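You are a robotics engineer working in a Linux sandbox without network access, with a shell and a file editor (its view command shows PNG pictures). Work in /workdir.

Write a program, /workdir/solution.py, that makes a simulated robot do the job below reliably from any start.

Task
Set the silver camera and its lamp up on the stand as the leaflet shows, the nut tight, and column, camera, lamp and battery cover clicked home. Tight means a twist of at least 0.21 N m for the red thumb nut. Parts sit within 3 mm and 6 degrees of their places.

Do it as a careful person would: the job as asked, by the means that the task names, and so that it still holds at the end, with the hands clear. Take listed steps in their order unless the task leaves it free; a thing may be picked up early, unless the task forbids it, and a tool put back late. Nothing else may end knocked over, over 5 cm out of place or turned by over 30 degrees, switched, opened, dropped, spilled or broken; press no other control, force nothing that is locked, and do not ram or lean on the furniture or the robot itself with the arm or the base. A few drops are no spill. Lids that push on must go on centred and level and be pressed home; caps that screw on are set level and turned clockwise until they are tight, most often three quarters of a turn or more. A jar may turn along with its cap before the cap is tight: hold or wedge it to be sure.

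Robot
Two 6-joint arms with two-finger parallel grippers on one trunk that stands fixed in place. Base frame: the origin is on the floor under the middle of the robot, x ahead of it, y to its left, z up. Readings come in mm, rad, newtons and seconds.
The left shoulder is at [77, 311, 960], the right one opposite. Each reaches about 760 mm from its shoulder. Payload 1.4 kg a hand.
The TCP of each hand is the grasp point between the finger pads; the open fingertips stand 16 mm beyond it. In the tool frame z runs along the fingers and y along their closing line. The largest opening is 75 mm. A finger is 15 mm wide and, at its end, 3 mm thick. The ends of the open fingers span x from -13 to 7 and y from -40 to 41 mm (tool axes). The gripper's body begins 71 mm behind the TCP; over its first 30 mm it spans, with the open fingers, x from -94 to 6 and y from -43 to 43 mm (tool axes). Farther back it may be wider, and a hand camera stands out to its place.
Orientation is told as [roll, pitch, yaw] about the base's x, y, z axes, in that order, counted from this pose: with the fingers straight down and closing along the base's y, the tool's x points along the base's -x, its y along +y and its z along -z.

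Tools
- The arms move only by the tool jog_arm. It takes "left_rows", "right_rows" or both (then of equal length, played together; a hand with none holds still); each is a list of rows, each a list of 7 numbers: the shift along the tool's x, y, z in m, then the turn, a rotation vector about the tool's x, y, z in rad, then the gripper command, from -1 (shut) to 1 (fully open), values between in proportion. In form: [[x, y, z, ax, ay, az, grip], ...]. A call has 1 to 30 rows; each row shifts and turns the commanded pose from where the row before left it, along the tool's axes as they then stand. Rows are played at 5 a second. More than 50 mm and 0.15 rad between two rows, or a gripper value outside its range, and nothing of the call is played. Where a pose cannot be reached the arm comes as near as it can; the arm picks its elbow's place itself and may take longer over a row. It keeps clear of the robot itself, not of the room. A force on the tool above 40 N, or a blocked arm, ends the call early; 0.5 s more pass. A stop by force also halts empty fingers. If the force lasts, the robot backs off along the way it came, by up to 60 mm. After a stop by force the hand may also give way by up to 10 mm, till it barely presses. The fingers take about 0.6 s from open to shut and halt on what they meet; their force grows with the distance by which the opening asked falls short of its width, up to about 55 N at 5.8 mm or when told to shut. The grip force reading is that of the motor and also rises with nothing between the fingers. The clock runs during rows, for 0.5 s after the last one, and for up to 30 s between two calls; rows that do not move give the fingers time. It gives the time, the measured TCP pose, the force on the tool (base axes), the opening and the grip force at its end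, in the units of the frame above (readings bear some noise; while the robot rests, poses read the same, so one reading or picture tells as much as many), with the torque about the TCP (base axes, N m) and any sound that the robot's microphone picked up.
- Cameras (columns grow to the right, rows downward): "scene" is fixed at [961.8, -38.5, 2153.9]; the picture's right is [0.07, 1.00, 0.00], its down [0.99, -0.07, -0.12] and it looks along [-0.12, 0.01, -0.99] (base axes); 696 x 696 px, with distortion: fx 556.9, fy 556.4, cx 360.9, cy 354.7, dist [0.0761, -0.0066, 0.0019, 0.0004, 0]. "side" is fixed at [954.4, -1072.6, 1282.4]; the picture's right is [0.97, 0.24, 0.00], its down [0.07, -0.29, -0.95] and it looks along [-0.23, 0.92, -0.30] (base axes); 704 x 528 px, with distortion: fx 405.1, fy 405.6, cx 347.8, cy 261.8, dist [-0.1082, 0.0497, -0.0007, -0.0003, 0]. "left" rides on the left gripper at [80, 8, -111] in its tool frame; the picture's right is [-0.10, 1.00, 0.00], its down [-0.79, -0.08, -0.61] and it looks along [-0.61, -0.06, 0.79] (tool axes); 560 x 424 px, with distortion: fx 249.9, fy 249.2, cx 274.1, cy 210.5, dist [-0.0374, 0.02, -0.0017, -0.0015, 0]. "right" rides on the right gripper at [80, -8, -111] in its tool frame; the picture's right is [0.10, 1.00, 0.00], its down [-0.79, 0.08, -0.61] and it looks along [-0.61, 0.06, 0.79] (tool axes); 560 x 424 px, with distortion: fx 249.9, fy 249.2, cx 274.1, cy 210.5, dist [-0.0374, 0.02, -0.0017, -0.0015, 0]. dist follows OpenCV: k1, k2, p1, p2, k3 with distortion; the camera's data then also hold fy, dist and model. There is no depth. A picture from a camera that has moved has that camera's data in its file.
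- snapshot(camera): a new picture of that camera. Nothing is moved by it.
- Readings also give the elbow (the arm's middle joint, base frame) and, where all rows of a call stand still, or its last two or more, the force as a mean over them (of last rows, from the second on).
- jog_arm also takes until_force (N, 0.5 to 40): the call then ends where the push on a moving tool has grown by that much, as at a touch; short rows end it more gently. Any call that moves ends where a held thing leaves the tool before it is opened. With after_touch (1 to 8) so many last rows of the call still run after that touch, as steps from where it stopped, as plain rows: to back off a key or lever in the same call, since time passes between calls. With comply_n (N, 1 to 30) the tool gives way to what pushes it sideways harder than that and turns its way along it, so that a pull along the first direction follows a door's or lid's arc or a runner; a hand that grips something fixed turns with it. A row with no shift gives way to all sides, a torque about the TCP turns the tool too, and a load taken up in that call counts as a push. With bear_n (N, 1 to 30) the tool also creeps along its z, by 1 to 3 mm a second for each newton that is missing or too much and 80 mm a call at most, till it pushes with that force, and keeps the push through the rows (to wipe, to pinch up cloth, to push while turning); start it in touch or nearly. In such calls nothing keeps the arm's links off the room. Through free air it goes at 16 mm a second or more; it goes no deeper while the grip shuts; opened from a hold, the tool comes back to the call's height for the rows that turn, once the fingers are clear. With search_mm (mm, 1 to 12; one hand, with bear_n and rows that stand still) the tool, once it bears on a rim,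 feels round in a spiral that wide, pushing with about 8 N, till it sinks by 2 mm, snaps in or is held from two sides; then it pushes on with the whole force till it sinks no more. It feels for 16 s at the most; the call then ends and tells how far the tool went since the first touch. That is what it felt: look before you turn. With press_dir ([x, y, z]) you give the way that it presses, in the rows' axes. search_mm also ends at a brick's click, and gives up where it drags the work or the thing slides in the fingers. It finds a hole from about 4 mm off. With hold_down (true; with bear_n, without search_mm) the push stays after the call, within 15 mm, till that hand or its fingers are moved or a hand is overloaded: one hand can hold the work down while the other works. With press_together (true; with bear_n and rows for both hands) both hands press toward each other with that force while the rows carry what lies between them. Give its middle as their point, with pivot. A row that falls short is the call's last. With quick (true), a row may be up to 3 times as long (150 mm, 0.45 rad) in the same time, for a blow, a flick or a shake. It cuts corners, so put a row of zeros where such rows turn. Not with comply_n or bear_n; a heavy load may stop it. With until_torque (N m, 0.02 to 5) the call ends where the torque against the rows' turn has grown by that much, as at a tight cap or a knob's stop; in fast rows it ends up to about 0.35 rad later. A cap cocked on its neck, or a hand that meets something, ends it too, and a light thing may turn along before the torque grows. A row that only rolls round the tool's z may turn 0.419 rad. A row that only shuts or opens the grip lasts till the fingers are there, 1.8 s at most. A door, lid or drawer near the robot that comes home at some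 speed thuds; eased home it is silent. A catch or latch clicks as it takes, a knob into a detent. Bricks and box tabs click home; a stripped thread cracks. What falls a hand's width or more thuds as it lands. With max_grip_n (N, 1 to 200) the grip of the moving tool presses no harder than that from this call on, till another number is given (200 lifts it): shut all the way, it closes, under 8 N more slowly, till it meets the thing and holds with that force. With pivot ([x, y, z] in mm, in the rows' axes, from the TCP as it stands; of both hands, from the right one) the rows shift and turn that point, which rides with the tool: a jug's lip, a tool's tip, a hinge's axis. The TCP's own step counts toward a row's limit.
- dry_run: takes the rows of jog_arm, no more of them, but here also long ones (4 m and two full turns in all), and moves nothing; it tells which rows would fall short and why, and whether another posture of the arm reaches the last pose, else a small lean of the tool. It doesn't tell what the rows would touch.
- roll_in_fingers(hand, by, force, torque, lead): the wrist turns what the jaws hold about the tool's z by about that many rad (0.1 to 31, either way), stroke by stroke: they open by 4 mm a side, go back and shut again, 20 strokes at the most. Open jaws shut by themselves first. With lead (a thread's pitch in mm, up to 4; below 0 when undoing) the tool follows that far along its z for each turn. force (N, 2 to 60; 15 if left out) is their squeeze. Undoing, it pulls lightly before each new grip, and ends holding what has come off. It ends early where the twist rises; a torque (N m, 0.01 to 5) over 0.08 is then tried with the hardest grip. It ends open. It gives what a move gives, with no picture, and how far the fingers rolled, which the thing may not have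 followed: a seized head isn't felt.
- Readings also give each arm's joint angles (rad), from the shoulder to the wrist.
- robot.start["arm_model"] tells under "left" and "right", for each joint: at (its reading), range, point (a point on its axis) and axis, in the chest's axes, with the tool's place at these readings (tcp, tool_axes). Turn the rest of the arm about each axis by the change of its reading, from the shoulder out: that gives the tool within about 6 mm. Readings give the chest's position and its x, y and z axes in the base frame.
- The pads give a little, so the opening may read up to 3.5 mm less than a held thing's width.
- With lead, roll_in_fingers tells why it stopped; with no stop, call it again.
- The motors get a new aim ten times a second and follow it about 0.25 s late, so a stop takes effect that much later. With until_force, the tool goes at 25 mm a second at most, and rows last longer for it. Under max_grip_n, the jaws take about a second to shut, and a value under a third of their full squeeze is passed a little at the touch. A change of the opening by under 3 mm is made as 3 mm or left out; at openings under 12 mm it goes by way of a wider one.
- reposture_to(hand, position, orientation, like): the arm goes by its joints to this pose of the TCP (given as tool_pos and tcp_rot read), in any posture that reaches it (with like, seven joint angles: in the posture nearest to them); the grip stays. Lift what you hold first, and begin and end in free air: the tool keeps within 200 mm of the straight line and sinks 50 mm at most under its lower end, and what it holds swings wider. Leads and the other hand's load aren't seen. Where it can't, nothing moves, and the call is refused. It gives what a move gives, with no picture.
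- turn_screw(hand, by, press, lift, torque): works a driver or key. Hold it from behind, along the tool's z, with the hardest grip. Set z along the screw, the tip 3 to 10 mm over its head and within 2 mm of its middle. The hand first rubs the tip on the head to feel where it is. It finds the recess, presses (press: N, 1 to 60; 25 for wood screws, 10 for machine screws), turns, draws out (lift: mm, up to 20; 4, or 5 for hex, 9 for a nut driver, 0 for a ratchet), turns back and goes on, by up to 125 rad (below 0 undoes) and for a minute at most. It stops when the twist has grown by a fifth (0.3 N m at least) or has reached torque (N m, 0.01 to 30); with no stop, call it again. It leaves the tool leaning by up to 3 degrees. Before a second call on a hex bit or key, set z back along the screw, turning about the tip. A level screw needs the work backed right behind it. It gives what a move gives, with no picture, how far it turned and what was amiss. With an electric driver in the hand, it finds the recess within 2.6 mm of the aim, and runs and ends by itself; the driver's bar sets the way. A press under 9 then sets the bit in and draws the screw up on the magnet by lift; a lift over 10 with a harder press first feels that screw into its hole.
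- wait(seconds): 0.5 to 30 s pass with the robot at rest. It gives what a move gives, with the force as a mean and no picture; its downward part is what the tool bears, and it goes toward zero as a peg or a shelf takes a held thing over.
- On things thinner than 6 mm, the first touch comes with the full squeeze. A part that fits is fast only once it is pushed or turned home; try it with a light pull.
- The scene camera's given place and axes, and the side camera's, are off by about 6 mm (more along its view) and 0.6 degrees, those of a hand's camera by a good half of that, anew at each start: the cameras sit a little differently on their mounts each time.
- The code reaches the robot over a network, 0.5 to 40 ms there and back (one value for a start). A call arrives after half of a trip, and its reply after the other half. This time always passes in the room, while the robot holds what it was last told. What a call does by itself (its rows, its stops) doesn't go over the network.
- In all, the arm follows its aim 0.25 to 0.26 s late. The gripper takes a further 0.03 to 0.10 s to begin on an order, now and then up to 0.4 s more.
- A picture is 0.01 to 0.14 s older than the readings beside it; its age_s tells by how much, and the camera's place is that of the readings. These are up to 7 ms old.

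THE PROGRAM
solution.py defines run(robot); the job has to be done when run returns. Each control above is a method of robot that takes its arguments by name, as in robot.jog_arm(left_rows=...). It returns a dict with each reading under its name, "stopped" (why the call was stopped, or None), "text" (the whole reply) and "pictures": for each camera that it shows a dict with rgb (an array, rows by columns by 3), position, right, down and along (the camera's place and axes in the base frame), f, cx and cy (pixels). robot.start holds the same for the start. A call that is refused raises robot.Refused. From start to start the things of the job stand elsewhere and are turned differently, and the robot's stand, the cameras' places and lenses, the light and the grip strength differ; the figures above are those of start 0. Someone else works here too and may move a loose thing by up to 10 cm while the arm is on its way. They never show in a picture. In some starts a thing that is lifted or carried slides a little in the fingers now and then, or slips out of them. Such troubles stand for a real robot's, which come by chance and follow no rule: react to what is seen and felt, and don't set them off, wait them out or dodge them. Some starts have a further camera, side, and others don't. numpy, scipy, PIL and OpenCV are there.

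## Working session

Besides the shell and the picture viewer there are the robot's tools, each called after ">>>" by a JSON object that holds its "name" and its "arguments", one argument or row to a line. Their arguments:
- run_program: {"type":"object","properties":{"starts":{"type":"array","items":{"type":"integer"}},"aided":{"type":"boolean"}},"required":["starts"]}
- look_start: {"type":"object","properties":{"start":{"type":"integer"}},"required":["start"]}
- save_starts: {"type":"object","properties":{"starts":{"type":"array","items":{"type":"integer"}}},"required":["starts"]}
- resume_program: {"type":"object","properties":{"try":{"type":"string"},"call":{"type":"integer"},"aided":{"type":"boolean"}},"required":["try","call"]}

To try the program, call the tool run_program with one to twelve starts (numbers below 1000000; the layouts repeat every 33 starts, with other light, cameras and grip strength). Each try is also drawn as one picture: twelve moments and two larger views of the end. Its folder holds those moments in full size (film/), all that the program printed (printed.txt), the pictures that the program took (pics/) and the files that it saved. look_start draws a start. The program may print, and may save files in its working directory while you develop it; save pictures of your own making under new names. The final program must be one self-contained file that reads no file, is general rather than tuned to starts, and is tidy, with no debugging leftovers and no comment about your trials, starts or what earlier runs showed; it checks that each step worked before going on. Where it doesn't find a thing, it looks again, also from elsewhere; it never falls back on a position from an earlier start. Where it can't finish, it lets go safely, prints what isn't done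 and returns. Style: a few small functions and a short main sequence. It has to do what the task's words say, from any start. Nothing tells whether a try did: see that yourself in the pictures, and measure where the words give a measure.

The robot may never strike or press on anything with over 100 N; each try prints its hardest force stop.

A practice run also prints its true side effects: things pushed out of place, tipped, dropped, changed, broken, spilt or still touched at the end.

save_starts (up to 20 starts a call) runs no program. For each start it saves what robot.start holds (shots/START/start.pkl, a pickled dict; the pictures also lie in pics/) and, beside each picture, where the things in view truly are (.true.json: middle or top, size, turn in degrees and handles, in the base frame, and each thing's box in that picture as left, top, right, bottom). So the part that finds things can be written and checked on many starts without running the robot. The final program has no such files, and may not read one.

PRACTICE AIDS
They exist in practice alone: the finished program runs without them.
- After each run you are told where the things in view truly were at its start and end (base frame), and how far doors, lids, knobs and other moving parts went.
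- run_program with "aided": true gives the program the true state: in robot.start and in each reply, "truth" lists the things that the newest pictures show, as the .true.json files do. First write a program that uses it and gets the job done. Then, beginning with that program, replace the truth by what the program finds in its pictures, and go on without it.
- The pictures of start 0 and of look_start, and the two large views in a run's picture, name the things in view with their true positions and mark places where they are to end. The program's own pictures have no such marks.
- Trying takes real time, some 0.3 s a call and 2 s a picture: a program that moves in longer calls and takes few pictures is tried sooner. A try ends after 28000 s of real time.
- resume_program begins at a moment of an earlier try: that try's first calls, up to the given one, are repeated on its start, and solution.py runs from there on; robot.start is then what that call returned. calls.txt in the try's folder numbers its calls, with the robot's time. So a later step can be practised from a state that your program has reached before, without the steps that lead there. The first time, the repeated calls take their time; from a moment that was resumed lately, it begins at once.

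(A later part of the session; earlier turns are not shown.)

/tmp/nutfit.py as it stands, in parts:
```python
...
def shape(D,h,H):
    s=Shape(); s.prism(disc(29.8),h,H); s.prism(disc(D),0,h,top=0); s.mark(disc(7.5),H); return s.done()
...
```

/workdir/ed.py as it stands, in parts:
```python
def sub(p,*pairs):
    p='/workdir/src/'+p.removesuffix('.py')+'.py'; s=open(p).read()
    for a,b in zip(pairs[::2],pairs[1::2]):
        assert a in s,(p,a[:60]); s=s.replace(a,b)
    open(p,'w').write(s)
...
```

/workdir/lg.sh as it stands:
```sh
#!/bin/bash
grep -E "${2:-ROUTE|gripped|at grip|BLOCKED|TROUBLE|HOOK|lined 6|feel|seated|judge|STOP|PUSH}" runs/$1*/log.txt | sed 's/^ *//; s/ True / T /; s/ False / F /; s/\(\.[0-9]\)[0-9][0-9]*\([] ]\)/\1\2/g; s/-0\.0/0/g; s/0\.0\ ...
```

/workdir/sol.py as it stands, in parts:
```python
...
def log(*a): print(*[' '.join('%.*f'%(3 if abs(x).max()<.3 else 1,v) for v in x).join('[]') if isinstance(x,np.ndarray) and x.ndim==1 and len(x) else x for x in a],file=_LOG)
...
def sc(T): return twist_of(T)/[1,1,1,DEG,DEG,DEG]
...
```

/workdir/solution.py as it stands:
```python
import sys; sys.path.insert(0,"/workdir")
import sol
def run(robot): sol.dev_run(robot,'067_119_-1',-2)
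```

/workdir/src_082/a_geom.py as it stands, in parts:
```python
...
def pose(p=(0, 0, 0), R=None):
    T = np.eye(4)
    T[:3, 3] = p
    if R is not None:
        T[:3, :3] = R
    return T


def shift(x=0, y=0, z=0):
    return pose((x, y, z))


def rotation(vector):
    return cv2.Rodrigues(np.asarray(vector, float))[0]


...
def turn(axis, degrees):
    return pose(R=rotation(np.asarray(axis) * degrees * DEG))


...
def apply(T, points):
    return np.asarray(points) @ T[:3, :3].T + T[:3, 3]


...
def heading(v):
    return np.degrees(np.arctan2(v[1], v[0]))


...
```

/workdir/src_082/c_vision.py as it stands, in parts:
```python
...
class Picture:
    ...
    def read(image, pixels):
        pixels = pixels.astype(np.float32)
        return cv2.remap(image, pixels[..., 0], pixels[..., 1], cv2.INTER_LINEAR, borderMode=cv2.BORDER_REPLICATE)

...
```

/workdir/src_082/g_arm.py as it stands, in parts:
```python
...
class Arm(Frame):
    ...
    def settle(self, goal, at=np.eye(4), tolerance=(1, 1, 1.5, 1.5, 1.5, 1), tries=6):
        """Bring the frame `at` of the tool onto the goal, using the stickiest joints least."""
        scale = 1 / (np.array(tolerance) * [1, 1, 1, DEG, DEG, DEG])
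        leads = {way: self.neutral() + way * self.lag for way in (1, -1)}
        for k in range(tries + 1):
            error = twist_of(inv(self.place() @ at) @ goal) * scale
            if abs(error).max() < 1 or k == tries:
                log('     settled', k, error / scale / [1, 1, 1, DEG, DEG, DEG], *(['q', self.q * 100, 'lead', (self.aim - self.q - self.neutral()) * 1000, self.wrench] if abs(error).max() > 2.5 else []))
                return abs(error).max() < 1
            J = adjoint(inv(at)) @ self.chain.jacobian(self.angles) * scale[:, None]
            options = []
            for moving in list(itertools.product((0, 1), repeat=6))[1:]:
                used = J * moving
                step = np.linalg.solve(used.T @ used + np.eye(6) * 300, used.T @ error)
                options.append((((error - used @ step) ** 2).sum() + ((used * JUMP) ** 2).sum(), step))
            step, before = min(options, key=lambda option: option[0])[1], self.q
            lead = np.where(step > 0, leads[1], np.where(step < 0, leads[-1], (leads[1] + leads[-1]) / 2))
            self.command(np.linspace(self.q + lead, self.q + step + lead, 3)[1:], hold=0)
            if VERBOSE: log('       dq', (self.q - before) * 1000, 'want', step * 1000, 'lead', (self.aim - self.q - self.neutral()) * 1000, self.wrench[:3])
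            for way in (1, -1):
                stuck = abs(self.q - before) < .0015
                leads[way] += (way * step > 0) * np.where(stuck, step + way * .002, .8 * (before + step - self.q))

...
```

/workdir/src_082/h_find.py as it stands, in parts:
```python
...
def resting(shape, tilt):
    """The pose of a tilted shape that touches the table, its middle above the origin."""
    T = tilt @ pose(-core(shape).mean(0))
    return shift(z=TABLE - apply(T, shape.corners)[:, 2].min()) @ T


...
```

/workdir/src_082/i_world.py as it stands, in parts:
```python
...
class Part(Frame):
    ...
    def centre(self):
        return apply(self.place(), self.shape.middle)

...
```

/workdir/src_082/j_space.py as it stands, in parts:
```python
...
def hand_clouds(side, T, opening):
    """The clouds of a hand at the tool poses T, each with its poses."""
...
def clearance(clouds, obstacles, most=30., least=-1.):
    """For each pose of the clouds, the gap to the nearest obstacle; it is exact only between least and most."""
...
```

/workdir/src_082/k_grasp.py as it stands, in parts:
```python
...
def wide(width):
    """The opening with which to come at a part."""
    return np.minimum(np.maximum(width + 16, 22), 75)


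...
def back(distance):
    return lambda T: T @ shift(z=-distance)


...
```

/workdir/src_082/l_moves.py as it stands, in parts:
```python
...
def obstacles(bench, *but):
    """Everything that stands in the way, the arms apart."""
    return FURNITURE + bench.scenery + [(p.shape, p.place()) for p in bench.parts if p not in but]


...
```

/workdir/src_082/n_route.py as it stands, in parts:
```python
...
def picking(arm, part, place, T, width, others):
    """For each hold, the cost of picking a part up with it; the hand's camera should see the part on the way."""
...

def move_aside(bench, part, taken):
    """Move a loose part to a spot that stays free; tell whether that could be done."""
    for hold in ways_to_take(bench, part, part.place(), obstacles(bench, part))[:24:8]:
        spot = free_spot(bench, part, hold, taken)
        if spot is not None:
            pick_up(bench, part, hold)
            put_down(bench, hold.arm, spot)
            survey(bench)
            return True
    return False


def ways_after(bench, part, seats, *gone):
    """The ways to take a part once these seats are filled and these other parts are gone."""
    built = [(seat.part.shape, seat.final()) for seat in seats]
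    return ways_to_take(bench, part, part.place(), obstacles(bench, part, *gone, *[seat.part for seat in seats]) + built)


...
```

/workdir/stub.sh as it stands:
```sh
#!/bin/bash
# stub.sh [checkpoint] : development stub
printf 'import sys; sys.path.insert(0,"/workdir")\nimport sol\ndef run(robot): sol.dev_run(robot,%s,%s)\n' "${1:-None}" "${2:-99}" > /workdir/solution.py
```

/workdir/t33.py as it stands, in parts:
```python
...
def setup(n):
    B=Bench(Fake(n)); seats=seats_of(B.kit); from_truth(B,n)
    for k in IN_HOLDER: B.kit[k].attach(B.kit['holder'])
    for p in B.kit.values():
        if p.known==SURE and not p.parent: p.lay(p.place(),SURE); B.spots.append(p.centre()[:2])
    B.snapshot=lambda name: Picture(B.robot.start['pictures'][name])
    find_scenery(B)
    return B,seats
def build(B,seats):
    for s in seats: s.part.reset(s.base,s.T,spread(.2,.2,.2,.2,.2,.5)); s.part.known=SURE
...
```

>>> {"name": "resume_program", "arguments": {
  "try": "067_start119",
  "call": 43
}}

```text
start 119: the program ran to its end; ended at 498 s after 97 calls; force stops 0; side effects: none; picture: runs/085_start119/film.png
truly, at the start (base frame, mm): photo stand foot middle [541.0, -84.0, 782.0], turned -90.0 degrees; camera bracket middle [429.0, -98.0, 782.0], turned -85.0 degrees; green battery middle [504.0, -441.0, 785.0], turned 43.0 degrees; green battery middle [584.0, -198.0, 785.0], turned 98.0 degrees; amber filter middle [432.0, -274.0, 807.0], turned -86.0 degrees; white diffuser middle [441.0, -364.0, 816.0], turned -86.0 degrees; square column middle [512.0, -254.0, 831.0], turned -86.0 degrees; red thumb nut middle [405.0, 36.0, 768.0], turned 7.0 degrees; silver camera middle [624.0, 85.0, 782.0], turned 84.0 degrees; black photo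 lamp middle [451.0, 116.0, 795.0], turned -81.0 degrees; blue battery cover middle [550.0, 73.0, 766.0], turned -114.0 degrees; photo stand leaflet middle [655.0, 378.0, 893.0], turned -48.0 degrees; camera parts holder middle [471.0, -317.0, 771.0], turned -86.0 degrees; blue washing bowl middle [590.0, -580.0, 801.0], turned 0.0 degrees
truly, at the end (base frame, mm): photo stand foot middle [541.0, -84.0, 782.0], turned -90.0 degrees; camera bracket middle [429.0, -98.0, 782.0], turned -85.0 degrees; green battery middle [504.0, -441.0, 785.0], turned 43.0 degrees; green battery middle [584.0, -198.0, 785.0], turned 98.0 degrees; amber filter middle [432.0, -274.0, 807.0], turned -86.0 degrees; white diffuser middle [441.0, -364.0, 816.0], turned -86.0 degrees; square column middle [512.0, -254.0, 831.0], turned -86.0 degrees; red thumb nut middle [405.0, 36.0, 768.0], turned 7.0 degrees; silver camera middle [653.0, 33.0, 782.0], turned 66.0 degrees; black photo lamp middle [451.0, 116.0, 795.0], turned -81.0 degrees; blue battery cover middle [550.0, 73.0, 766.0], turned -114.0 degrees; camera parts holder middle [471.0, -317.0, 771.0], turned -86.0 degrees; bracket rest middle [429.0, -98.0, 767.0], turned -85.0 degrees; photo stand leaflet middle [655.0, 378.0, 893.0], turned -48.0 degrees
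Trouble: the camera is not seen where it was.
```

```bash
cd /workdir && ./lg.sh 085 'HOOK|TROUBLE'; ls runs/085_start119/pics | grep png | tr '\n' ' '
```

```text
HOOK start [633.7 110 782.2] [632.0 121.9 760.1] [0.1 1.0 0] [0 0 1.0]
HOOK [634.5 114.4 804.1] 5 [0.4 -0.7 -0.6]
TROUBLE the camera is not seen where it was call 53
HOOK start [670 64.5 782.6] [672.1 59.4 760.4] [0 1.0 0.3] [0 -0.3 1.0]
HOOK [674.6 51.8 801.4] 2 [0.6 -0.6 -0.6]
HOOK [677.8 49.5 807.8] [-0.2 1.0 3.1]
HOOK [679.5 46.9 807.6] [2.5 -0.2 2.8]
HOOK [680.5 43.0 807.2] [-4.1 -0.2 8.9]
HOOK [664.5 60.1 810.4] [6.0 -2.6 5.0]
HOOK [653.0 89.9 810.6] [5.5 -2.0 4.3]
HOOK [620.2 126.6 781.9] [1.8 -1.0 -0.8]
HOOK end [664.3 56.9 782.5] [0.4 0.9 0.3] [-0.1 -0.2 1.0] 0
061_right.png 062_left.png 063_right.png 064_scene.png 071_left.png 072_left.png 075_scene.png 079_left.png 085_right.png 088_right.png 095_left.png 101_right.png 107_left.png 113_right.png 120_left.png 123_left.png 131_left.png 133_left.png 135_left.png 140_scene.png 144_left.png 149_right.png 152_right.png 159_left.png 165_right.png 168_right.png 
```

```bash
cd /workdir && rm -f v/a.png; python - <<'E'
import cv2,numpy as np
d='runs/085_start119/pics/'
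ims=[]
for n in ['123_left','131_left','133_left','135_left']:
    im=cv2.imread(d+n+'.png')[::-1,::-1][100:330,130:440]
    im=cv2.resize(np.ascontiguousarray(im),(500,370),interpolation=cv2.INTER_CUBIC); cv2.putText(im,n,(5,20),0,.6,(0,255,255),2); ims.append(im)
cv2.imwrite('v/a.png',np.vstack([np.hstack(ims[i:i+2]) for i in range(0,4,2)]))
E
```

```text
(no output)
```

View /workdir/v/a.png

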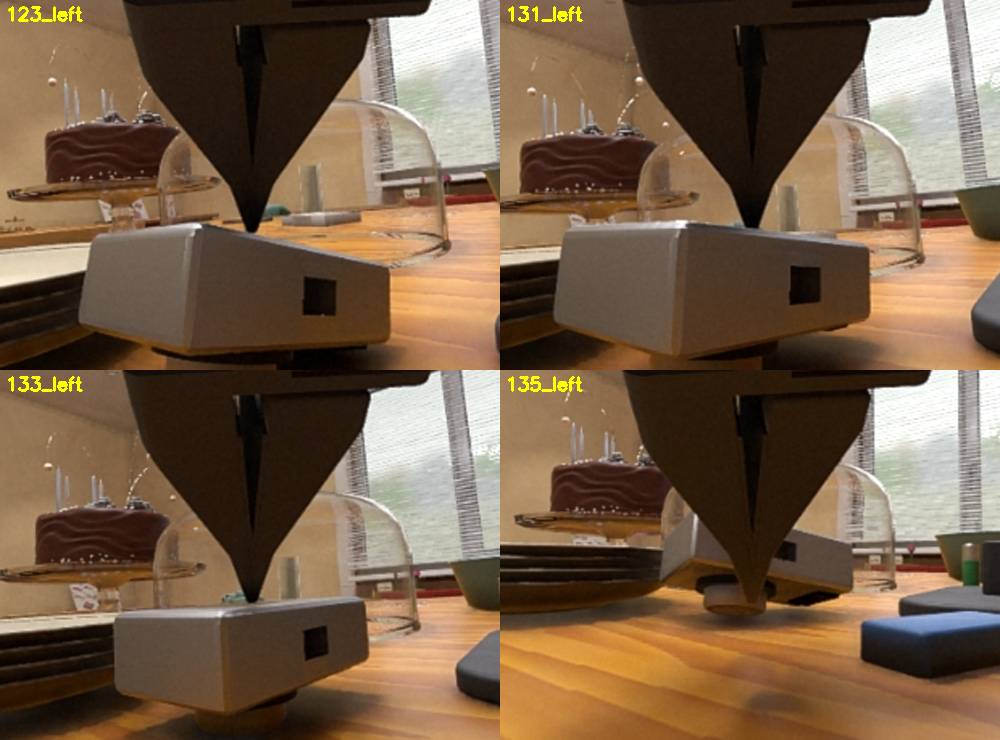

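```bash
cd /workdir && rm -f HOOK && ./stub.sh && cat solution.py
```

```text
import sys; sys.path.insert(0,"/workdir")
import sol
def run(robot): sol.dev_run(robot,None,99)
```

>>> {"name": "run_program", "arguments": {
  "starts": [150,152,146]
}}

```text
start 150: the program ran to its end; ended at 1801 s after 1113 calls; force stops 0; side effects: none; picture: runs/086_start150/film.png
truly, at the start (base frame, mm): photo stand foot middle [540.0, 31.0, 782.0], turned -93.0 degrees; camera bracket middle [381.0, 63.0, 778.0], turned -124.0 degrees; green battery middle [416.0, -297.0, 785.0], turned 76.0 degrees; green battery middle [329.0, -119.0, 767.0], turned -107.0 degrees; amber filter middle [405.0, -130.0, 807.0], turned -90.0 degrees; white diffuser middle [408.0, -220.0, 816.0], turned -90.0 degrees; square column middle [486.0, -115.0, 831.0], turned -90.0 degrees; red thumb nut middle [338.0, 296.0, 768.0], turned -168.0 degrees; silver camera middle [545.0, 225.0, 782.0], turned 136.0 degrees; black photo lamp middle [380.0, 223.0, 784.0], turned -6.0 degrees; blue battery cover middle [351.0, 393.0, 766.0], turned -81.0 degrees; bracket rest middle [397.0, 36.0, 767.0], turned -100.0 degrees; blue washing bowl middle [540.0, -430.0, 801.0], turned 0.0 degrees; camera parts holder middle [441.0, -175.0, 771.0], turned -90.0 degrees
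truly, at the end (base frame, mm): photo stand foot middle [540.0, 31.0, 782.0], turned -93.0 degrees; camera bracket middle [540.0, 31.0, 891.0], turned -91.0 degrees; green battery middle [538.0, -43.0, 944.0], turned 27.0 degrees; green battery middle [539.0, -14.0, 944.0], turned 32.0 degrees; amber filter middle [518.0, -29.0, 938.0], turned -92.0 degrees; white diffuser middle [510.0, -28.0, 946.0], turned -91.0 degrees; square column middle [540.0, 31.0, 837.0], turned -93.0 degrees; red thumb nut middle [540.0, 31.0, 900.0], turned -168.0 degrees; silver camera middle [534.0, 99.0, 921.0], turned -90.0 degrees; black photo lamp middle [529.0, -28.0, 926.0], turned -91.0 degrees; blue battery cover middle [538.0, -29.0, 968.0], turned -92.0 degrees; camera parts holder middle [441.0, -175.0, 771.0], turned -90.0 degrees; blue washing bowl middle [540.0, -430.0, 801.0], turned 0.0 degrees; photo stand leaflet middle [605.0, 528.0, 893.0], turned -48.0 degrees; bracket rest middle [397.0, 36.0, 767.0], turned -100.0 degrees
Trouble: the fingers do not get round the battery.

start 152: the program ran to its end; ended at 1863 s after 1062 calls; force stops 0; side effects: none; picture: runs/086_start152/film.png
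truly, at the start (base frame, mm): photo stand foot middle [541.0, -84.0, 782.0], turned -90.0 degrees; camera bracket middle [429.0, -98.0, 782.0], turned -85.0 degrees; green battery middle [504.0, -441.0, 785.0], turned 43.0 degrees; green battery middle [584.0, -198.0, 785.0], turned 98.0 degrees; amber filter middle [432.0, -274.0, 807.0], turned -86.0 degrees; white diffuser middle [441.0, -364.0, 816.0], turned -86.0 degrees; square column middle [512.0, -254.0, 831.0], turned -86.0 degrees; red thumb nut middle [405.0, 36.0, 768.0], turned 7.0 degrees; silver camera middle [624.0, 85.0, 782.0], turned 84.0 degrees; black photo lamp middle [451.0, 116.0, 795.0], turned -81.0 degrees; blue battery cover middle [550.0, 73.0, 766.0], turned -114.0 degrees; photo stand leaflet middle [655.0, 378.0, 893.0], turned -48.0 degrees; camera parts holder middle [471.0, -317.0, 771.0], turned -86.0 degrees; blue washing bowl middle [590.0, -580.0, 801.0], turned 0.0 degrees
truly, at the end (base frame, mm): photo stand foot middle [541.0, -84.0, 782.0], turned -90.0 degrees; camera bracket middle [541.0, -84.0, 891.0], turned -88.0 degrees; green battery middle [543.0, -129.0, 944.0], turned 58.0 degrees; green battery middle [543.0, -159.0, 944.0], turned 127.0 degrees; amber filter middle [523.0, -145.0, 938.0], turned -89.0 degrees; white diffuser middle [515.0, -145.0, 946.0], turned -89.0 degrees; square column middle [541.0, -84.0, 837.0], turned -90.0 degrees; red thumb nut middle [541.0, -84.0, 900.0], turned -106.0 degrees; silver camera middle [531.0, -16.0, 921.0], turned -88.0 degrees; black photo lamp middle [534.0, -144.0, 926.0], turned -89.0 degrees; blue battery cover middle [543.0, -144.0, 968.0], turned -89.0 degrees; camera parts holder middle [471.0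, -317.0, 771.0], turned -86.0 degrees; bracket rest middle [429.0, -98.0, 767.0], turned -85.0 degrees; photo stand leaflet middle [655.0, 378.0, 893.0], turned -48.0 degrees
Trouble: the camera cannot be brought to its place as it lay.

start 146: the program ran to its end; ended at 1673 s after 987 calls; force stops 0; side effects: none; picture: runs/086_start146/film.png
truly, at the start (base frame, mm): photo stand foot middle [528.0, 28.0, 782.0], turned -90.0 degrees; camera bracket middle [389.0, 54.0, 782.0], turned -95.0 degrees; green battery middle [560.0, -204.0, 785.0], turned -129.0 degrees; green battery middle [372.0, -318.0, 785.0], turned -9.0 degrees; amber filter middle [405.0, -130.0, 807.0], turned -90.0 degrees; white diffuser middle [408.0, -220.0, 816.0], turned -90.0 degrees; square column middle [486.0, -115.0, 831.0], turned -90.0 degrees; red thumb nut middle [453.0, 209.0, 768.0], turned 111.0 degrees; silver camera middle [547.0, 198.0, 782.0], turned -176.0 degrees; black photo lamp middle [442.0, 290.0, 795.0], turned -90.0 degrees; blue battery cover middle [358.0, 252.0, 766.0], turned -142.0 degrees; blue washing bowl middle [540.0, -430.0, 801.0], turned 0.0 degrees; photo stand leaflet middle [604.0, 534.0, 893.0], turned -48.0 degrees; camera parts holder middle [441.0, -175.0, 771.0], turned -90.0 degrees
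truly, at the end (base frame, mm): photo stand foot middle [528.0, 28.0, 782.0], turned -90.0 degrees; camera bracket middle [528.0, 28.0, 891.0], turned -89.0 degrees; green battery middle [530.0, -48.0, 944.0], turned -160.0 degrees; green battery middle [528.0, -17.0, 944.0], turned 58.0 degrees; amber filter middle [509.0, -33.0, 938.0], turned -89.0 degrees; white diffuser middle [501.0, -33.0, 946.0], turned -89.0 degrees; square column middle [528.0, 28.0, 837.0], turned -91.0 degrees; red thumb nut middle [528.0, 28.0, 900.0], turned 38.0 degrees; silver camera middle [519.0, 96.0, 921.0], turned -90.0 degrees; black photo lamp middle [520.0, -33.0, 926.0], turned -89.0 degrees; blue battery cover middle [529.0, -32.0, 968.0], turned 91.0 degrees; camera parts holder middle [441.0, -175.0, 771.0], turned -90.0 degrees; blue washing bowl middle [540.0, -430.0, 801.0], turned 0.0 degrees; photo stand leaflet middle [604.0, 534.0, 893.0], turned -48.0 degrees; bracket rest middle [389.0, 54.0, 767.0], turned -95.0 degrees
```

```bash
cd /workdir && for s in 150 152 146; do echo == $s; N=45 ./lg.sh 086_start$s 'REPORT|STEP|TROUBLE|STOP|BLOCKED|PUSH|ROUTE camera'; done
```

```text
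== 150
REPORT 150 off [-12.   0.] bracket(2,5) battery(9,1) calls 39 pics 8
==== STEP -1 call 39 09:34:33 MB 695
==== STEP 0 call 39 09:34:43 MB 695
==== STEP 1 call 92 09:35:39 MB 695
==== STEP 2 call 145 09:36:25 MB 695
==== STEP 3 call 194 09:37:14 MB 695
==== STEP 4 call 534 09:42:02 MB 695
==== STEP 5 call 625 09:43:57 MB 695
==== STEP 6 call 684 09:44:51 MB 695
STOP None ["right hand out of reach, approached as far as the arm can: row 10 (row 10: the arm would meet the robot's body; short by 5.0 mm 
STOP None ["right hand out of reach, approached as far as the arm can: row 1 (row 1: the arm would meet the robot's body; short by 14.0 mm a
STOP None ["right hand out of reach, approached as far as the arm can: row 1 (row 1: the arm would meet the robot's body; short by 19.0 mm a
STOP None ["right hand out of reach, approached as far as the arm can: row 1 (row 1: the arm would meet the robot's body; short by 27.0 mm a
STOP None ["right hand out of reach, approached as far as the arm can: row 1 (row 1: the arm would meet the robot's body; short by 20 mm and
STOP None ["right hand out of reach, approached as far as the arm can: row 1 (row 1: the arm would meet the robot's body; short by 26.0 mm a
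STOP None ["right hand out of reach, approached as far as the arm can: row 1 (row 1: the arm would meet the robot's body; short by 42.0 mm a
STOP None ["right hand out of reach, approached as far as the arm can: row 1 (row 1: the arm would meet the robot's body; short by 39.0 mm a
STOP None ["right hand out of reach, approached as far as the arm can: row 1 (row 1: the arm would meet the robot's body; short by 38.0 mm a
STOP None ["right hand out of reach, approached as far as the arm can: row 1 (row 1: the arm would meet the robot's body; short by 36.0 mm a
STOP None ["right hand out of reach, approached as far as the arm can: row 1 (row 1: the arm would meet the robot's body; short by 17.0 mm a
STOP None ["right hand out of reach, approached as far as the arm can: row 1 (row 1: the arm would meet the robot's body; short by 27.0 mm a
STOP None ["right hand out of reach, approached as far as the arm can: row 1 (row 1: the arm would meet the robot's body; short by 38.0 mm a
STOP None ["right hand out of reach, approached as far as the arm can: row 1 (row 1: the arm would meet the robot's body; short by 42.0 mm a
STOP None ["right hand out of reach, approached as far as the arm can: row 1 (row 1: the arm would meet the robot's body; short by 34.0 mm a
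STOP None ["right hand out of reach, approached as far as the arm can: row 1 (row 1: the arm would meet the robot's body; short by 35.0 mm a
BLOCKED [4.1 -2.7 -46.9 1.2 0.3 3.0] [1.3 2.1 -0.3]
STOP None ["right hand out of reach, approached as far as the arm can: row 1 (row 1: the arm would meet the robot's body; short by 15.0 mm a
STOP None ["right hand out of reach, approached as far as the arm can: row 1 (row 1: the arm would meet the robot's body; short by 17.0 mm a
STOP None ["right hand out of reach, approached as far as the arm can: row 1 (row 1: the arm would meet the robot's body; short by 20 mm and
STOP None ["right hand out of reach, approached as far as the arm can: row 1 (row 1: the arm would meet the robot's body; short by 26.0 mm a
STOP None ["right hand out of reach, approached as far as the arm can: row 1 (row 1: the arm would meet the robot's body; short by 20 mm and
STOP None ["right hand out of reach, approached as far as the arm can: row 1 (row 1: the arm would meet the robot's body; short by 26.0 mm a
STOP None ["right hand out of reach, approached as far as the arm can: row 1 (row 1: the arm would meet the robot's body; short by 44.0 mm a
STOP None ["right hand out of reach, approached as far as the arm can: row 1 (row 1: the arm would meet the robot's body; short by 40 mm and
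STOP None ["right hand out of reach, approached as far as the arm can: row 1 (row 1: the arm would meet the robot's body; short by 37.0 mm a
STOP None ["right hand out of reach, approached as far as the arm can: row 1 (row 1: the arm would meet the robot's body; short by 36.0 mm a
STOP None ["right hand out of reach, approached as far as the arm can: row 1 (row 1: the arm would meet the robot's body; short by 16.0 mm a
STOP None ["right hand out of reach, approached as far as the arm can: row 1 (row 1: the arm would meet the robot's body; short by 28.0 mm a
STOP None ["right hand out of reach, approached as far as the arm can: row 1 (row 1: the arm would meet the robot's body; short by 40 mm and
STOP None ["right hand out of reach, approached as far as the arm can: row 1 (row 1: the arm would meet the robot's body; short by 40 mm and
STOP None ["right hand out of reach, approached as far as the arm can: row 1 (row 1: the arm would meet the robot's body; short by 34.0 mm a
STOP None ["right hand out of reach, approached as far as the arm can: row 1 (row 1: the arm would meet the robot's body; short by 37.0 mm a
BLOCKED [3.7 -2.5 -47.0 1.1 0.2 3.1] [-0.5 2.4 -0.2]
STOP None ["right hand out of reach, approached as far as the arm can: row 1 (row 1: the arm would meet the robot's body; short by 15.0 mm a
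STOP None ["right hand out of reach, approached as far as the arm can: row 1 (row 1: the arm would meet the robot's body; short by 17.0 mm a
== 152
REPORT 152 off [ -7. -18.] battery2(11,1) calls 45 pics 10
==== STEP -1 call 45 09:34:12 MB 498
==== STEP 0 call 111 09:35:57 MB 647
STOP stopped in row 5 (right hand): the held thing left the tool; the commanded pose is now the measured one []
==== STEP 1 call 153 09:36:41 MB 647
==== STEP 2 call 213 09:37:37 MB 647
==== STEP 3 call 264 09:38:28 MB 647
==== STEP 4 call 610 09:43:19 MB 647
==== STEP 5 call 655 09:44:05 MB 647
==== STEP 6 call 709 09:44:55 MB 647
==== STEP 7 call 778 09:46:12 MB 647
==== STEP 8 call 824 09:47:00 MB 647
==== STEP 9 call 889 09:48:16 MB 647
==== STEP 10 call 943 09:49:08 MB 647
ROUTE camera 0.00
ROUTE camera 0.00
PUSH camera [('-5.5', [49.0, -5.0, 0]), ('-4.7', [-5.0, -49.0, 0]), ('-4.6', [32.0, -3.0, 0])]
TROUBLE the camera cannot be brought to its place as it lay call 958
ROUTE camera 3.3 left 57.7 [30 2.0 28.8] [-0.7 -0.7 0] right 57.7 [0 2.0 28.8] [-0.4 0.9 0] left 31.0 [-30 0 30] [1.0 0 -0.3]
== 146
REPORT 146 off [7. 4.] bracket(5,1) lamp(5,0) camera(5,0) cover(5,0) nut(5,0) calls 48 pics 10
==== STEP -1 call 48 09:34:40 MB 508
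==== STEP 0 call 48 09:34:46 MB 651
==== STEP 1 call 101 09:35:46 MB 651
==== STEP 2 call 163 09:36:43 MB 651
==== STEP 3 call 209 09:37:35 MB 651
==== STEP 4 call 576 09:42:47 MB 651
==== STEP 5 call 625 09:43:42 MB 651
==== STEP 6 call 671 09:44:28 MB 651
==== STEP 7 call 720 09:45:20 MB 651
==== STEP 8 call 786 09:46:37 MB 651
==== STEP 9 call 841 09:47:46 MB 651
==== STEP 10 call 892 09:48:45 MB 651
ROUTE camera 3.5 left 57.7 [0 2.0 28.8] [-0.6 -0.8 0] right 31.0 [-27.0 0 15.0] [0.4 0 0.9] left 31.0 [-18.0 0 44.0] [0.7 0 -0.7]
```

```bash
cd /workdir && ls runs/082_start150/pics | grep png | sort -n | awk -F_ '$1>140 && $1<290 || $1>560 && $1<740' | tr '\n' ' '; echo; N=30 W=200 ./lg.sh 086_start150 'ROUTE|gripped (lamp|battery)|TROUBLE' ; grep -m3 "would meet" runs/086_start150/log.txt | cut -c1-400; grep -B12 -m1 "would meet" runs/086_start150/log.txt | cut -c1-200; cat src/e_chain.py | head -60; grep -l "would meet" runs/0[6-8]*/log.txt
```

```text
144_left.png 147_right.png 148_left.png 160_right.png 161_left.png 169_right.png 170_left.png 178_left.png 182_left.png 191_left.png 195_left.png 206_left.png 209_left.png 215_left.png 220_left.png 223_right.png 224_left.png 238_right.png 239_left.png 246_right.png 247_left.png 254_left.png 257_left.png 267_left.png 284_left.png 573_left.png 586_left.png 602_left.png 614_left.png 628_left.png 643_left.png 647_left.png 663_left.png 665_left.png 676_left.png 678_left.png 687_scene.png 690_left.png 693_left.png 697_left.png 699_left.png 705_left.png 708_left.png 713_right.png 716_right.png 726_right.png 731_right.png 735_left.png 736_right.png 
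ROUTE column 0.5 right 22 [0 0 78.0] [0 0.7 -0.7]
ROUTE bracket 2.7 left 36 [32.0 0 9.0] [0.8 0 -0.6]
ROUTE nut 0.9 left 30 [0 0 10] [0.5 -0.3 -0.8]
ROUTE lamp 3.4 left 70 [0 -4.0 35.0] [0 -1.0 0] right 69.5 [0 6.0 62.0] [0 0.8 -0.6]
gripped lamp 69.8 54.4 [-1.5 0.6 0.5]
gripped lamp 69.5 53.0 [-0.4 0.3 0]
ROUTE battery 1.2 right 14 [0 0 39.0] [0.5 0.6 -0.6]
gripped battery 12.8 51.4 [2.4 0.2 0.7]
ROUTE battery 1.6 right 14 [0 3.0 39.0] [0 -0.9 -0.5]
TROUBLE the fingers do not get round the battery call 744
ROUTE battery 2.4 right 14 [0 3.0 39.0] [0 -1.0 -0.3]
gripped battery 12.8 56.1 [0.1 0.3 -0.2]
ROUTE cover 1.6 left 58.0 [0 -4.0 12.8] [0 0.7 -0.7]
ROUTE filter 1.4 right 21 [0 -3.0 73.0] [0 0.8 -0.6]
ROUTE diffuser 1.0 right 21 [0 3.0 86.0] [0 0.9 -0.5]
ROUTE camera 3.1 left 57.7 [-16.0 2.0 28.8] [-0.6 -0.8 0] right 57.7 [16.0 2.0 28.8] [0 1.0 0] left 31.0 [-30 0 30] [0.9 0 -0.5]
  [690] jog_arm ["right hand out of reach, approached as far as the arm can: row 10 (row 10: the arm would meet the robot's body; short by 5.0 mm and 0.052 rad)"]
STOP None ["right hand out of reach, approached as far as the arm can: row 10 (row 10: the arm would meet the robot's body; short by 5.0 mm and 0.052 rad)"]
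  [692] jog_arm ["right hand out of reach, approached as far as the arm can: row 1 (row 1: the arm would meet the robot's body; short by 14.0 mm and 0.035 rad)"]
  pic o088 call 683
   fit lamp True q 0.47 n 468 s 1.6 [0.0 1.6 0.7 0.2 0.1 -0.1]
   fit bracket True q 0.70 n 252 s 1.0 [0.160 0.033 -0.198 -0.001 -0.013 -0.123]
   fit nut True q 0.71 n 77 s 0.4 [-0.012 0.089 0.019 0.002 -0.003 0.006]
   fit battery True q 0.47 n 21 s 0.5 [-0.033 -0.022 0.273 -0.091 -0.041 0.017]
  pic o089 call 684
  seated battery [True, True] [-0.068 -0.064 0.226 -0.016 -0.103 0.026]
CHECKPOINT 086_150_6 call 684
==== STEP 6 call 684 09:44:51 MB 695
ROUTE battery 1.64 right 14 [0.0 3.0 39.0] [0.0 -0.9 -0.5]
   go left 21 [60]
   go right 22 [28, 14, 8]
  [690] jog_arm ["right hand out of reach, approached as far as the arm can: row 10 (row 10: the arm would meet the robot's body; short by 5.0 mm and 0.052 rad)"]
# ---------------------------------------------------------------- kinematics

def spin(axis, angles):
    """Rotation matrices about one axis."""
    K = skew(axis)
    return np.eye(3) + np.sin(angles)[..., None, None] * K + (1 - np.cos(angles))[..., None, None] * (K @ K)


def wrap(a):
    return (a + np.pi) % (2 * np.pi) - np.pi


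def swing(a, b, axis):
    """The angle that turns a into b about the axis."""
    return np.arctan2((np.cross(a, b) * axis).sum(-1), (a * b).sum(-1) - (a * axis).sum(-1) * (b * axis).sum(-1))


class Chain:
    """One arm's six joints: a turn of the base, three pitches in one plane, the wrist's yaw and its roll."""
    USED = [0, 1, 3, 4, 5, 6]

    def __init__(self, start, side):
        model = start['arm_model'][side]
        chest = pose(start['chest position'], Rotation.from_matrix(np.transpose(start['chest axes'])).as_matrix())
        self.rest, self.range, points, axes = (np.array(model[k], float)[self.USED] for k in ('at', 'range', 'point', 'axis'))
        self.points, self.axes = apply(chest, points), unit(axes) @ chest[:3, :3].T
        self.tool = chest @ pose(model['tcp'], Rotation.from_matrix(np.transpose(model['tool_axes'])).as_matrix())
        self.wrist = self.points[4] + self.axes[4] * ((self.points[5] - self.points[4]) @ self.axes[4])

    def links(self, q):
        """How each link has moved from the model's rest, for any number of postures."""
        q = np.asarray(q) - self.rest
        out = np.zeros(q.shape + (4, 4))
        out[..., 3, 3] = 1
        for j in range(6):
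            R = out[..., j, :3, :3] = spin(self.axes[j], q[..., j])
            out[..., j, :3, 3] = self.points[j] - R @ self.points[j]
            if j:
                out[..., j, :, :] = out[..., j - 1, :, :] @ out[..., j, :, :]
        return out

    def forward(self, q):
        return self.links(q)[..., 5, :, :] @ self.tool

    def joints(self, q):
        """A point on each joint's axis, and the axis."""
        links = self.links(q)
        return ((links[..., :3, :3] @ self.points[..., None])[..., 0] + links[..., :3, 3],
                (links[..., :3, :3] @ self.axes[..., None])[..., 0])

    def jacobian(self, q):
        """The tool's twist, in its own axes, for a turn of each joint."""
        (points, axes), T = self.joints(q), self.forward(q)
        return np.c_[np.cross(axes, T[:3, 3] - points) @ T[:3, :3], axes @ T[:3, :3]].T

    def solve(self, T):
        """The postures that give the tool poses T, and how many radians they keep from any limit."""
        (p0, p1, p2, p3, _, _), (a0, pitch, _, _, a4, a5) = self.points, self.axes
        motion = T @ inv(self.tool)
        wrist = motion[..., :3, :3] @ self.wrist + motion[..., :3, 3] - p0
runs/062_start93/log.txt
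runs/063_start100/log.txt
runs/065_start111/log.txt
runs/066_start118/log.txt
runs/071_start139/log.txt
runs/086_start150/log.txt
```

```bash
cd /workdir && rm -f v/a.png; python - <<'E'
import cv2,numpy as np
d='runs/082_start150/pics/'
ims=[]
for n in ['178_left','182_left','191_left','195_left','206_left','209_left','215_left','220_left','643_left','647_left','663_left','665_left','676_left','678_left','697_left','699_left']:
    im=cv2.imread(d+n+'.png')[::-1,::-1]
    im=(255*(im/255)**.7).astype(np.uint8)
    im=cv2.resize(np.ascontiguousarray(im),(400,303),interpolation=cv2.INTER_AREA); cv2.putText(im,n,(5,20),0,.6,(0,255,255),2); ims.append(im)
cv2.imwrite('v/a.png',np.vstack([np.hstack(ims[i:i+4]) for i in range(0,16,4)]))
E
for f in $(grep -l "would meet" runs/0[6-8]*/log.txt); do echo $f $(grep -c "^STOP.*would meet" $f); grep -m1 "would meet" $f | cut -c1-170; done; sed -n 60,90p src/e_chain.py
```

```text
runs/062_start93/log.txt 1
  [201] jog_arm ["left hand out of reach, approached as far as the arm can: row 11 (row 11: the arm would meet the robot's body; short by 7.0 mm and 0.035 rad)"]
runs/063_start100/log.txt 1
  [782] jog_arm ["right hand out of reach, approached as far as the arm can: row 9 (row 9: the arm would meet the robot's body; short by 7.0 mm and 0.017 rad)"]
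runs/065_start111/log.txt 1
  [793] jog_arm ["left hand out of reach, approached as far as the arm can: row 26 (row 26: the arm would meet the robot's body; short by 7.0 mm and 0.052 rad)"]
runs/066_start118/log.txt 9
  [625] jog_arm ["right hand out of reach, approached as far as the arm can: row 20 (row 20: the arm would meet the robot's body; short by 9.0 mm and 0.035 rad)"]
runs/071_start139/log.txt 1
  [780] jog_arm ["left hand out of reach, approached as far as the arm can: row 7 (row 7: the arm would meet the robot's body; short by 4.0 mm and 0.017 rad)"]
runs/086_start150/log.txt 52
  [690] jog_arm ["right hand out of reach, approached as far as the arm can: row 10 (row 10: the arm would meet the robot's body; short by 5.0 mm and 0.052 rad)"]
        wrist = motion[..., :3, :3] @ self.wrist + motion[..., :3, 3] - p0
        base = swing(np.cross(pitch, Z), wrist, a0)
        back = spin(a0, -base)
        R, wrist = back @ motion[..., :3, :3], (back @ wrist[..., None])[..., 0] + p0
        roll_axis = R @ a5
        yaw_axis = unit(np.cross(pitch, roll_axis)) * np.sign(np.cross(pitch, a5) @ a4)
        total = swing(a4, yaw_axis, pitch)
        pitched = spin(pitch, total)
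        R = np.swapaxes(pitched, -1, -2) @ R
        yaw = swing(a5, R @ a5, a4)
        roll = swing(pitch, spin(a4, -yaw) @ R @ pitch, a5)
        reach = wrist - pitched @ (self.wrist - p3) - p1
        upper, fore = np.linalg.norm(p2 - p1), np.linalg.norm(p3 - p2)
        cosine = ((reach ** 2).sum(-1) - upper ** 2 - fore ** 2) / (2 * upper * fore)
        bend, bend_at_rest = np.arccos(np.clip(cosine, -1, 1)), swing(p2 - p1, p3 - p2, pitch)
        elbow = np.sign(bend_at_rest) * bend - bend_at_rest
        shoulder = swing(p2 - p1 + spin(pitch, elbow) @ (p3 - p2), reach, pitch)
        q = self.rest + np.stack([base, shoulder, elbow, total - shoulder - elbow, yaw, roll], -1)
        q = wrap(q - self.range.mean(1)) + self.range.mean(1)
        slack = np.minimum(q - self.range[:, 0], self.range[:, 1] - q).min(-1)
        return q, np.minimum(slack, .5 * (bend - .25) - (cosine - 1).clip(min=0))

    def weight(self, q):
        """Roughly the torque (N m) of the arm's own weight on each joint."""
        points, axes = self.joints(q)
        hand = apply(self.forward(q), [-44, 0, -100])
        places = np.array([(points[1] + points[2]) / 2, points[2], (points[2] + points[3]) / 2, points[3], points[4], hand])
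        carried = (np.array([1, 1, 2, 2, 3, 5]) >= np.arange(6)[:, None]) * [.6, .9, .5, .45, .45, .75]
        return (np.cross(places - points[:, None], -Z * .00981) @ axes[..., None] * carried[..., None]).sum((1, 2))
```

View /workdir/v/a.png

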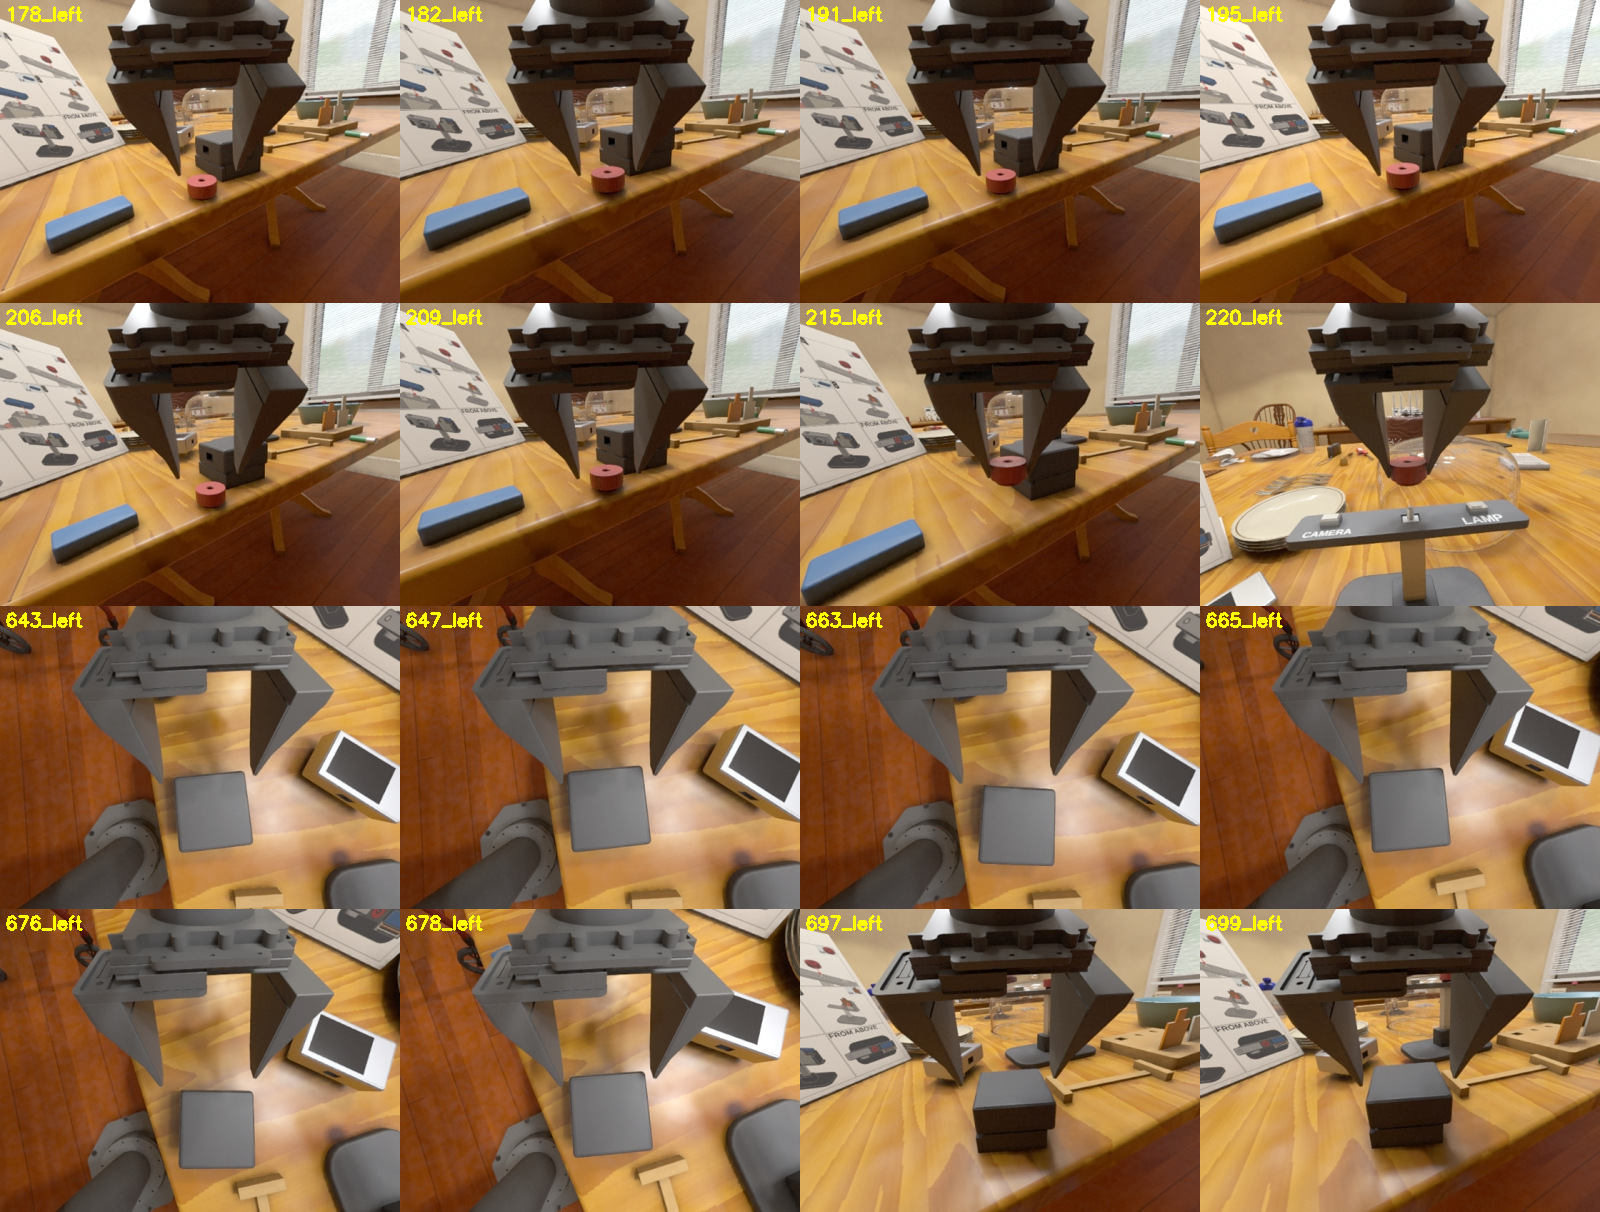

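```bash
cd /workdir && python - <<'E'
import re,glob,numpy as np
for key in ('at grip','BLOCKED'):
    F=[]
    for f in glob.glob('runs/0[6-8]*/log.txt'):
        for l in open(f):
            if l.strip().startswith(key):
                b=re.findall(r'\[([^\]]*)\]',l); F.append(np.linalg.norm([float(x) for x in b[-1].split()]))
    F=np.array(F); print(key,len(F),np.percentile(F,[50,90,97,99,100]).round(1), np.sort(F)[-14:].round())
F=[]
for f in glob.glob('runs/0[6-8]*/log.txt'):
    L=open(f).read().split('\n')
    for i,l in enumerate(L):
        if l.strip().startswith('settled') and 'lead' in l:
            b=re.findall(r'\[([^\]]*)\]',l); w=np.linalg.norm([float(x) for x in b[-1].split()][:3])
            if w>15: F.append((round(w),f[5:17],b[0],L[i+1].strip()[:20]))
print(len(F)); 
for x in sorted(F)[::-1][:25]: print(x)
E
grep -h "^STOP" runs/0[6-8]*/log.txt | grep -i force | cut -c1-150 | head
```

```text
at grip 623 [2.4 4.5 5.7 6.3 9.7] [ 6.  6.  6.  6.  6.  6.  6.  6.  6.  6.  7.  7.  7. 10.]
BLOCKED 10 [3.8 7.4 7.4 7.4 7.4] [2. 2. 2. 2. 4. 4. 6. 6. 7. 7.]
0
```

```bash
cd /workdir && python - <<'E'
from ed import sub
sub('g_arm',
'''        """Bring the frame `at` of the tool onto the goal, using the stickiest joints least."""''',
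'''        """Bring the frame `at` of the tool onto the goal, using the stickiest joints least; give up if something is in the way."""''',
'''            if abs(error).max() < 1 or k == tries:''',
'''            if abs(error).max() < 1 or k == tries or k and np.linalg.norm(self.wrench[:3]) > 16:''')
sub('n_route',
'''def move_aside(bench, part, taken):''',
'''def ways_askew(bench, part, angle):
    """Holds that come at a part askew by this angle, so that the shutting fingers turn it: their cost, the hold and the tool's pose."""
    grasps, place, others = GRASPS(part.name, False), part.place(), obstacles(bench, part)
    tools = place @ grasps.T @ inv(FINGERTIP)
    tools[:, :3, :3] = rotation(Z * angle * DEG) @ tools[:, :3, :3]
    tools, openings = tools @ FINGERTIP, wide(grasps.width + abs(angle) / 2)
    ok = abs(tools[:, 2, 1]) < .1
    for short in (0, 15, 35):
        ok[ok] = clearance(hand_clouds('left', back(short)(tools[ok]), openings[ok]), [(part.shape, place)], 4) > 2
    ok[ok] = clearance([(PART_CLOUDS[part.name], tools[ok] @ np.linalg.inv(grasps.T[ok]))], others[1:]) > 3
    some = np.flatnonzero(ok)
    return [(cost + grasps.cost[i] + abs(angle) / 20, Hold(arm, grasps.T[i], grasps.width[i]), tools[i], openings[i])
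            for arm in bench.arms if len(some)
            for i, cost in zip(some, picking(arm, part, place, inv(place) @ tools[some], openings[some] - 16, others)) if cost < np.inf]


def take_askew(bench, part):
    """Pick up a part whose sides no hand can face squarely; tell whether there was a way to."""
    ways = [way for angle in (-32, -24, -16, -8, 8, 16, 24, 32) for way in ways_askew(bench, part, angle)]
    if not ways:
        return False
    cost, hold, tool, opening = min(ways, key=first_item)
    log('ASKEW', part.name, len(ways), '%.2f' % cost, hold.arm.side, hold.width, sc(inv(part.place() @ hold.T) @ tool))
    return True


def move_aside(bench, part, taken):''')
E
cat ed.py | head -20; cat > t34.py <<'E'
import sol,sys,multiprocessing as mp,time
from sol import *
from t33 import setup,build
sol.log=lambda *a:None
def one(n):
    B,seats=setup(n); build(B,seats[:-1]); c=B.kit['camera']; f=B.foot.centre(); rng=np.random.default_rng(n); out=[]
    P=[(c.centre()[0],c.centre()[1],heading(c.place()[:3,0]))]+([(658,-6,17),(658,40,86),(653,33,66)] if n==20 else [])
    while len(P)<16: P.append((rng.uniform(560,670),f[1]+rng.uniform(60,260),rng.uniform(0,360)))
    for x,y,yaw in P:
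        tilt=(TIPPED if rng.random()<.5 else FACES)[0][0]
        T=turn(Z,yaw)@resting(c.shape,tilt); T=shift(*(np.r_[x,y]-apply(T,c.shape.middle)[:2]))@T; c.lay(T,SURE)
        if clearance([(PART_CLOUDS['camera'],T[None])],obstacles(B,c)[1:])[0]<0: continue
        d=len(ways_after(B,c,[])); t=time.time()
        a={g:len(ways_askew(B,c,g)) for g in (-32,-24,-16,-8,8,16,24,32)}
        out.append('%d (%d,%d,%d) direct %d askew %s %.0fs'%(n,x,y,yaw,d,{g:k for g,k in a.items() if k} if d<3 else sum(a.values()),time.time()-t))
    return out
if __name__=='__main__':
    with mp.Pool(2) as p:
        for o in p.imap(one,[20,32]): print('\n'.join(o),flush=True)
E
time OMP_NUM_THREADS=1 timeout 560 python t34.py
```

```text
def sub(p,*pairs):
    p='/workdir/src/'+p.removesuffix('.py')+'.py'; s=open(p).read()
    for a,b in zip(pairs[::2],pairs[1::2]):
        assert a in s,(p,a[:60]); s=s.replace(a,b)
    open(p,'w').write(s)
def cut(p,a,b,new):
    p='/workdir/src/'+p.removesuffix('.py')+'.py'; s=open(p).read(); i=s.index(a); j=s.index(b,i+1) if b else len(s)
    open(p,'w').write(s[:i]+new+s[j:])
20 (624,85,84) direct 0 askew {24: 3} 1s
20 (658,-6,17) direct 0 askew {} 1s
20 (658,40,86) direct 0 askew {} 1s
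20 (653,33,66) direct 0 askew {} 1s
20 (590,68,43) direct 0 askew {} 1s
20 (617,57,25) direct 0 askew {} 1s
20 (570,173,249) direct 0 askew {-24: 14, -16: 17, -8: 14, 16: 1} 1s
20 (609,104,97) direct 7 askew 24 1s
20 (648,138,1) direct 4 askew 7 1s
20 (627,86,48) direct 0 askew {} 1s
20 (637,98,168) direct 10 askew 47 1s
20 (592,159,30) direct 29 askew 91 1s
20 (627,114,253) direct 0 askew {} 1s
32 (559,119,74) direct 1 askew {16: 9, 24: 15} 1s
32 (577,116,135) direct 22 askew 92 1s
32 (595,139,350) direct 28 askew 96 1s
32 (610,65,195) direct 0 askew {} 1s
32 (659,3,165) direct 0 askew {} 1s
32 (600,120,16) direct 8 askew 20 1s
32 (655,25,335) direct 6 askew 12 1s
real	0m18.964s
user	0m29.922s
sys	0m1.960s
```

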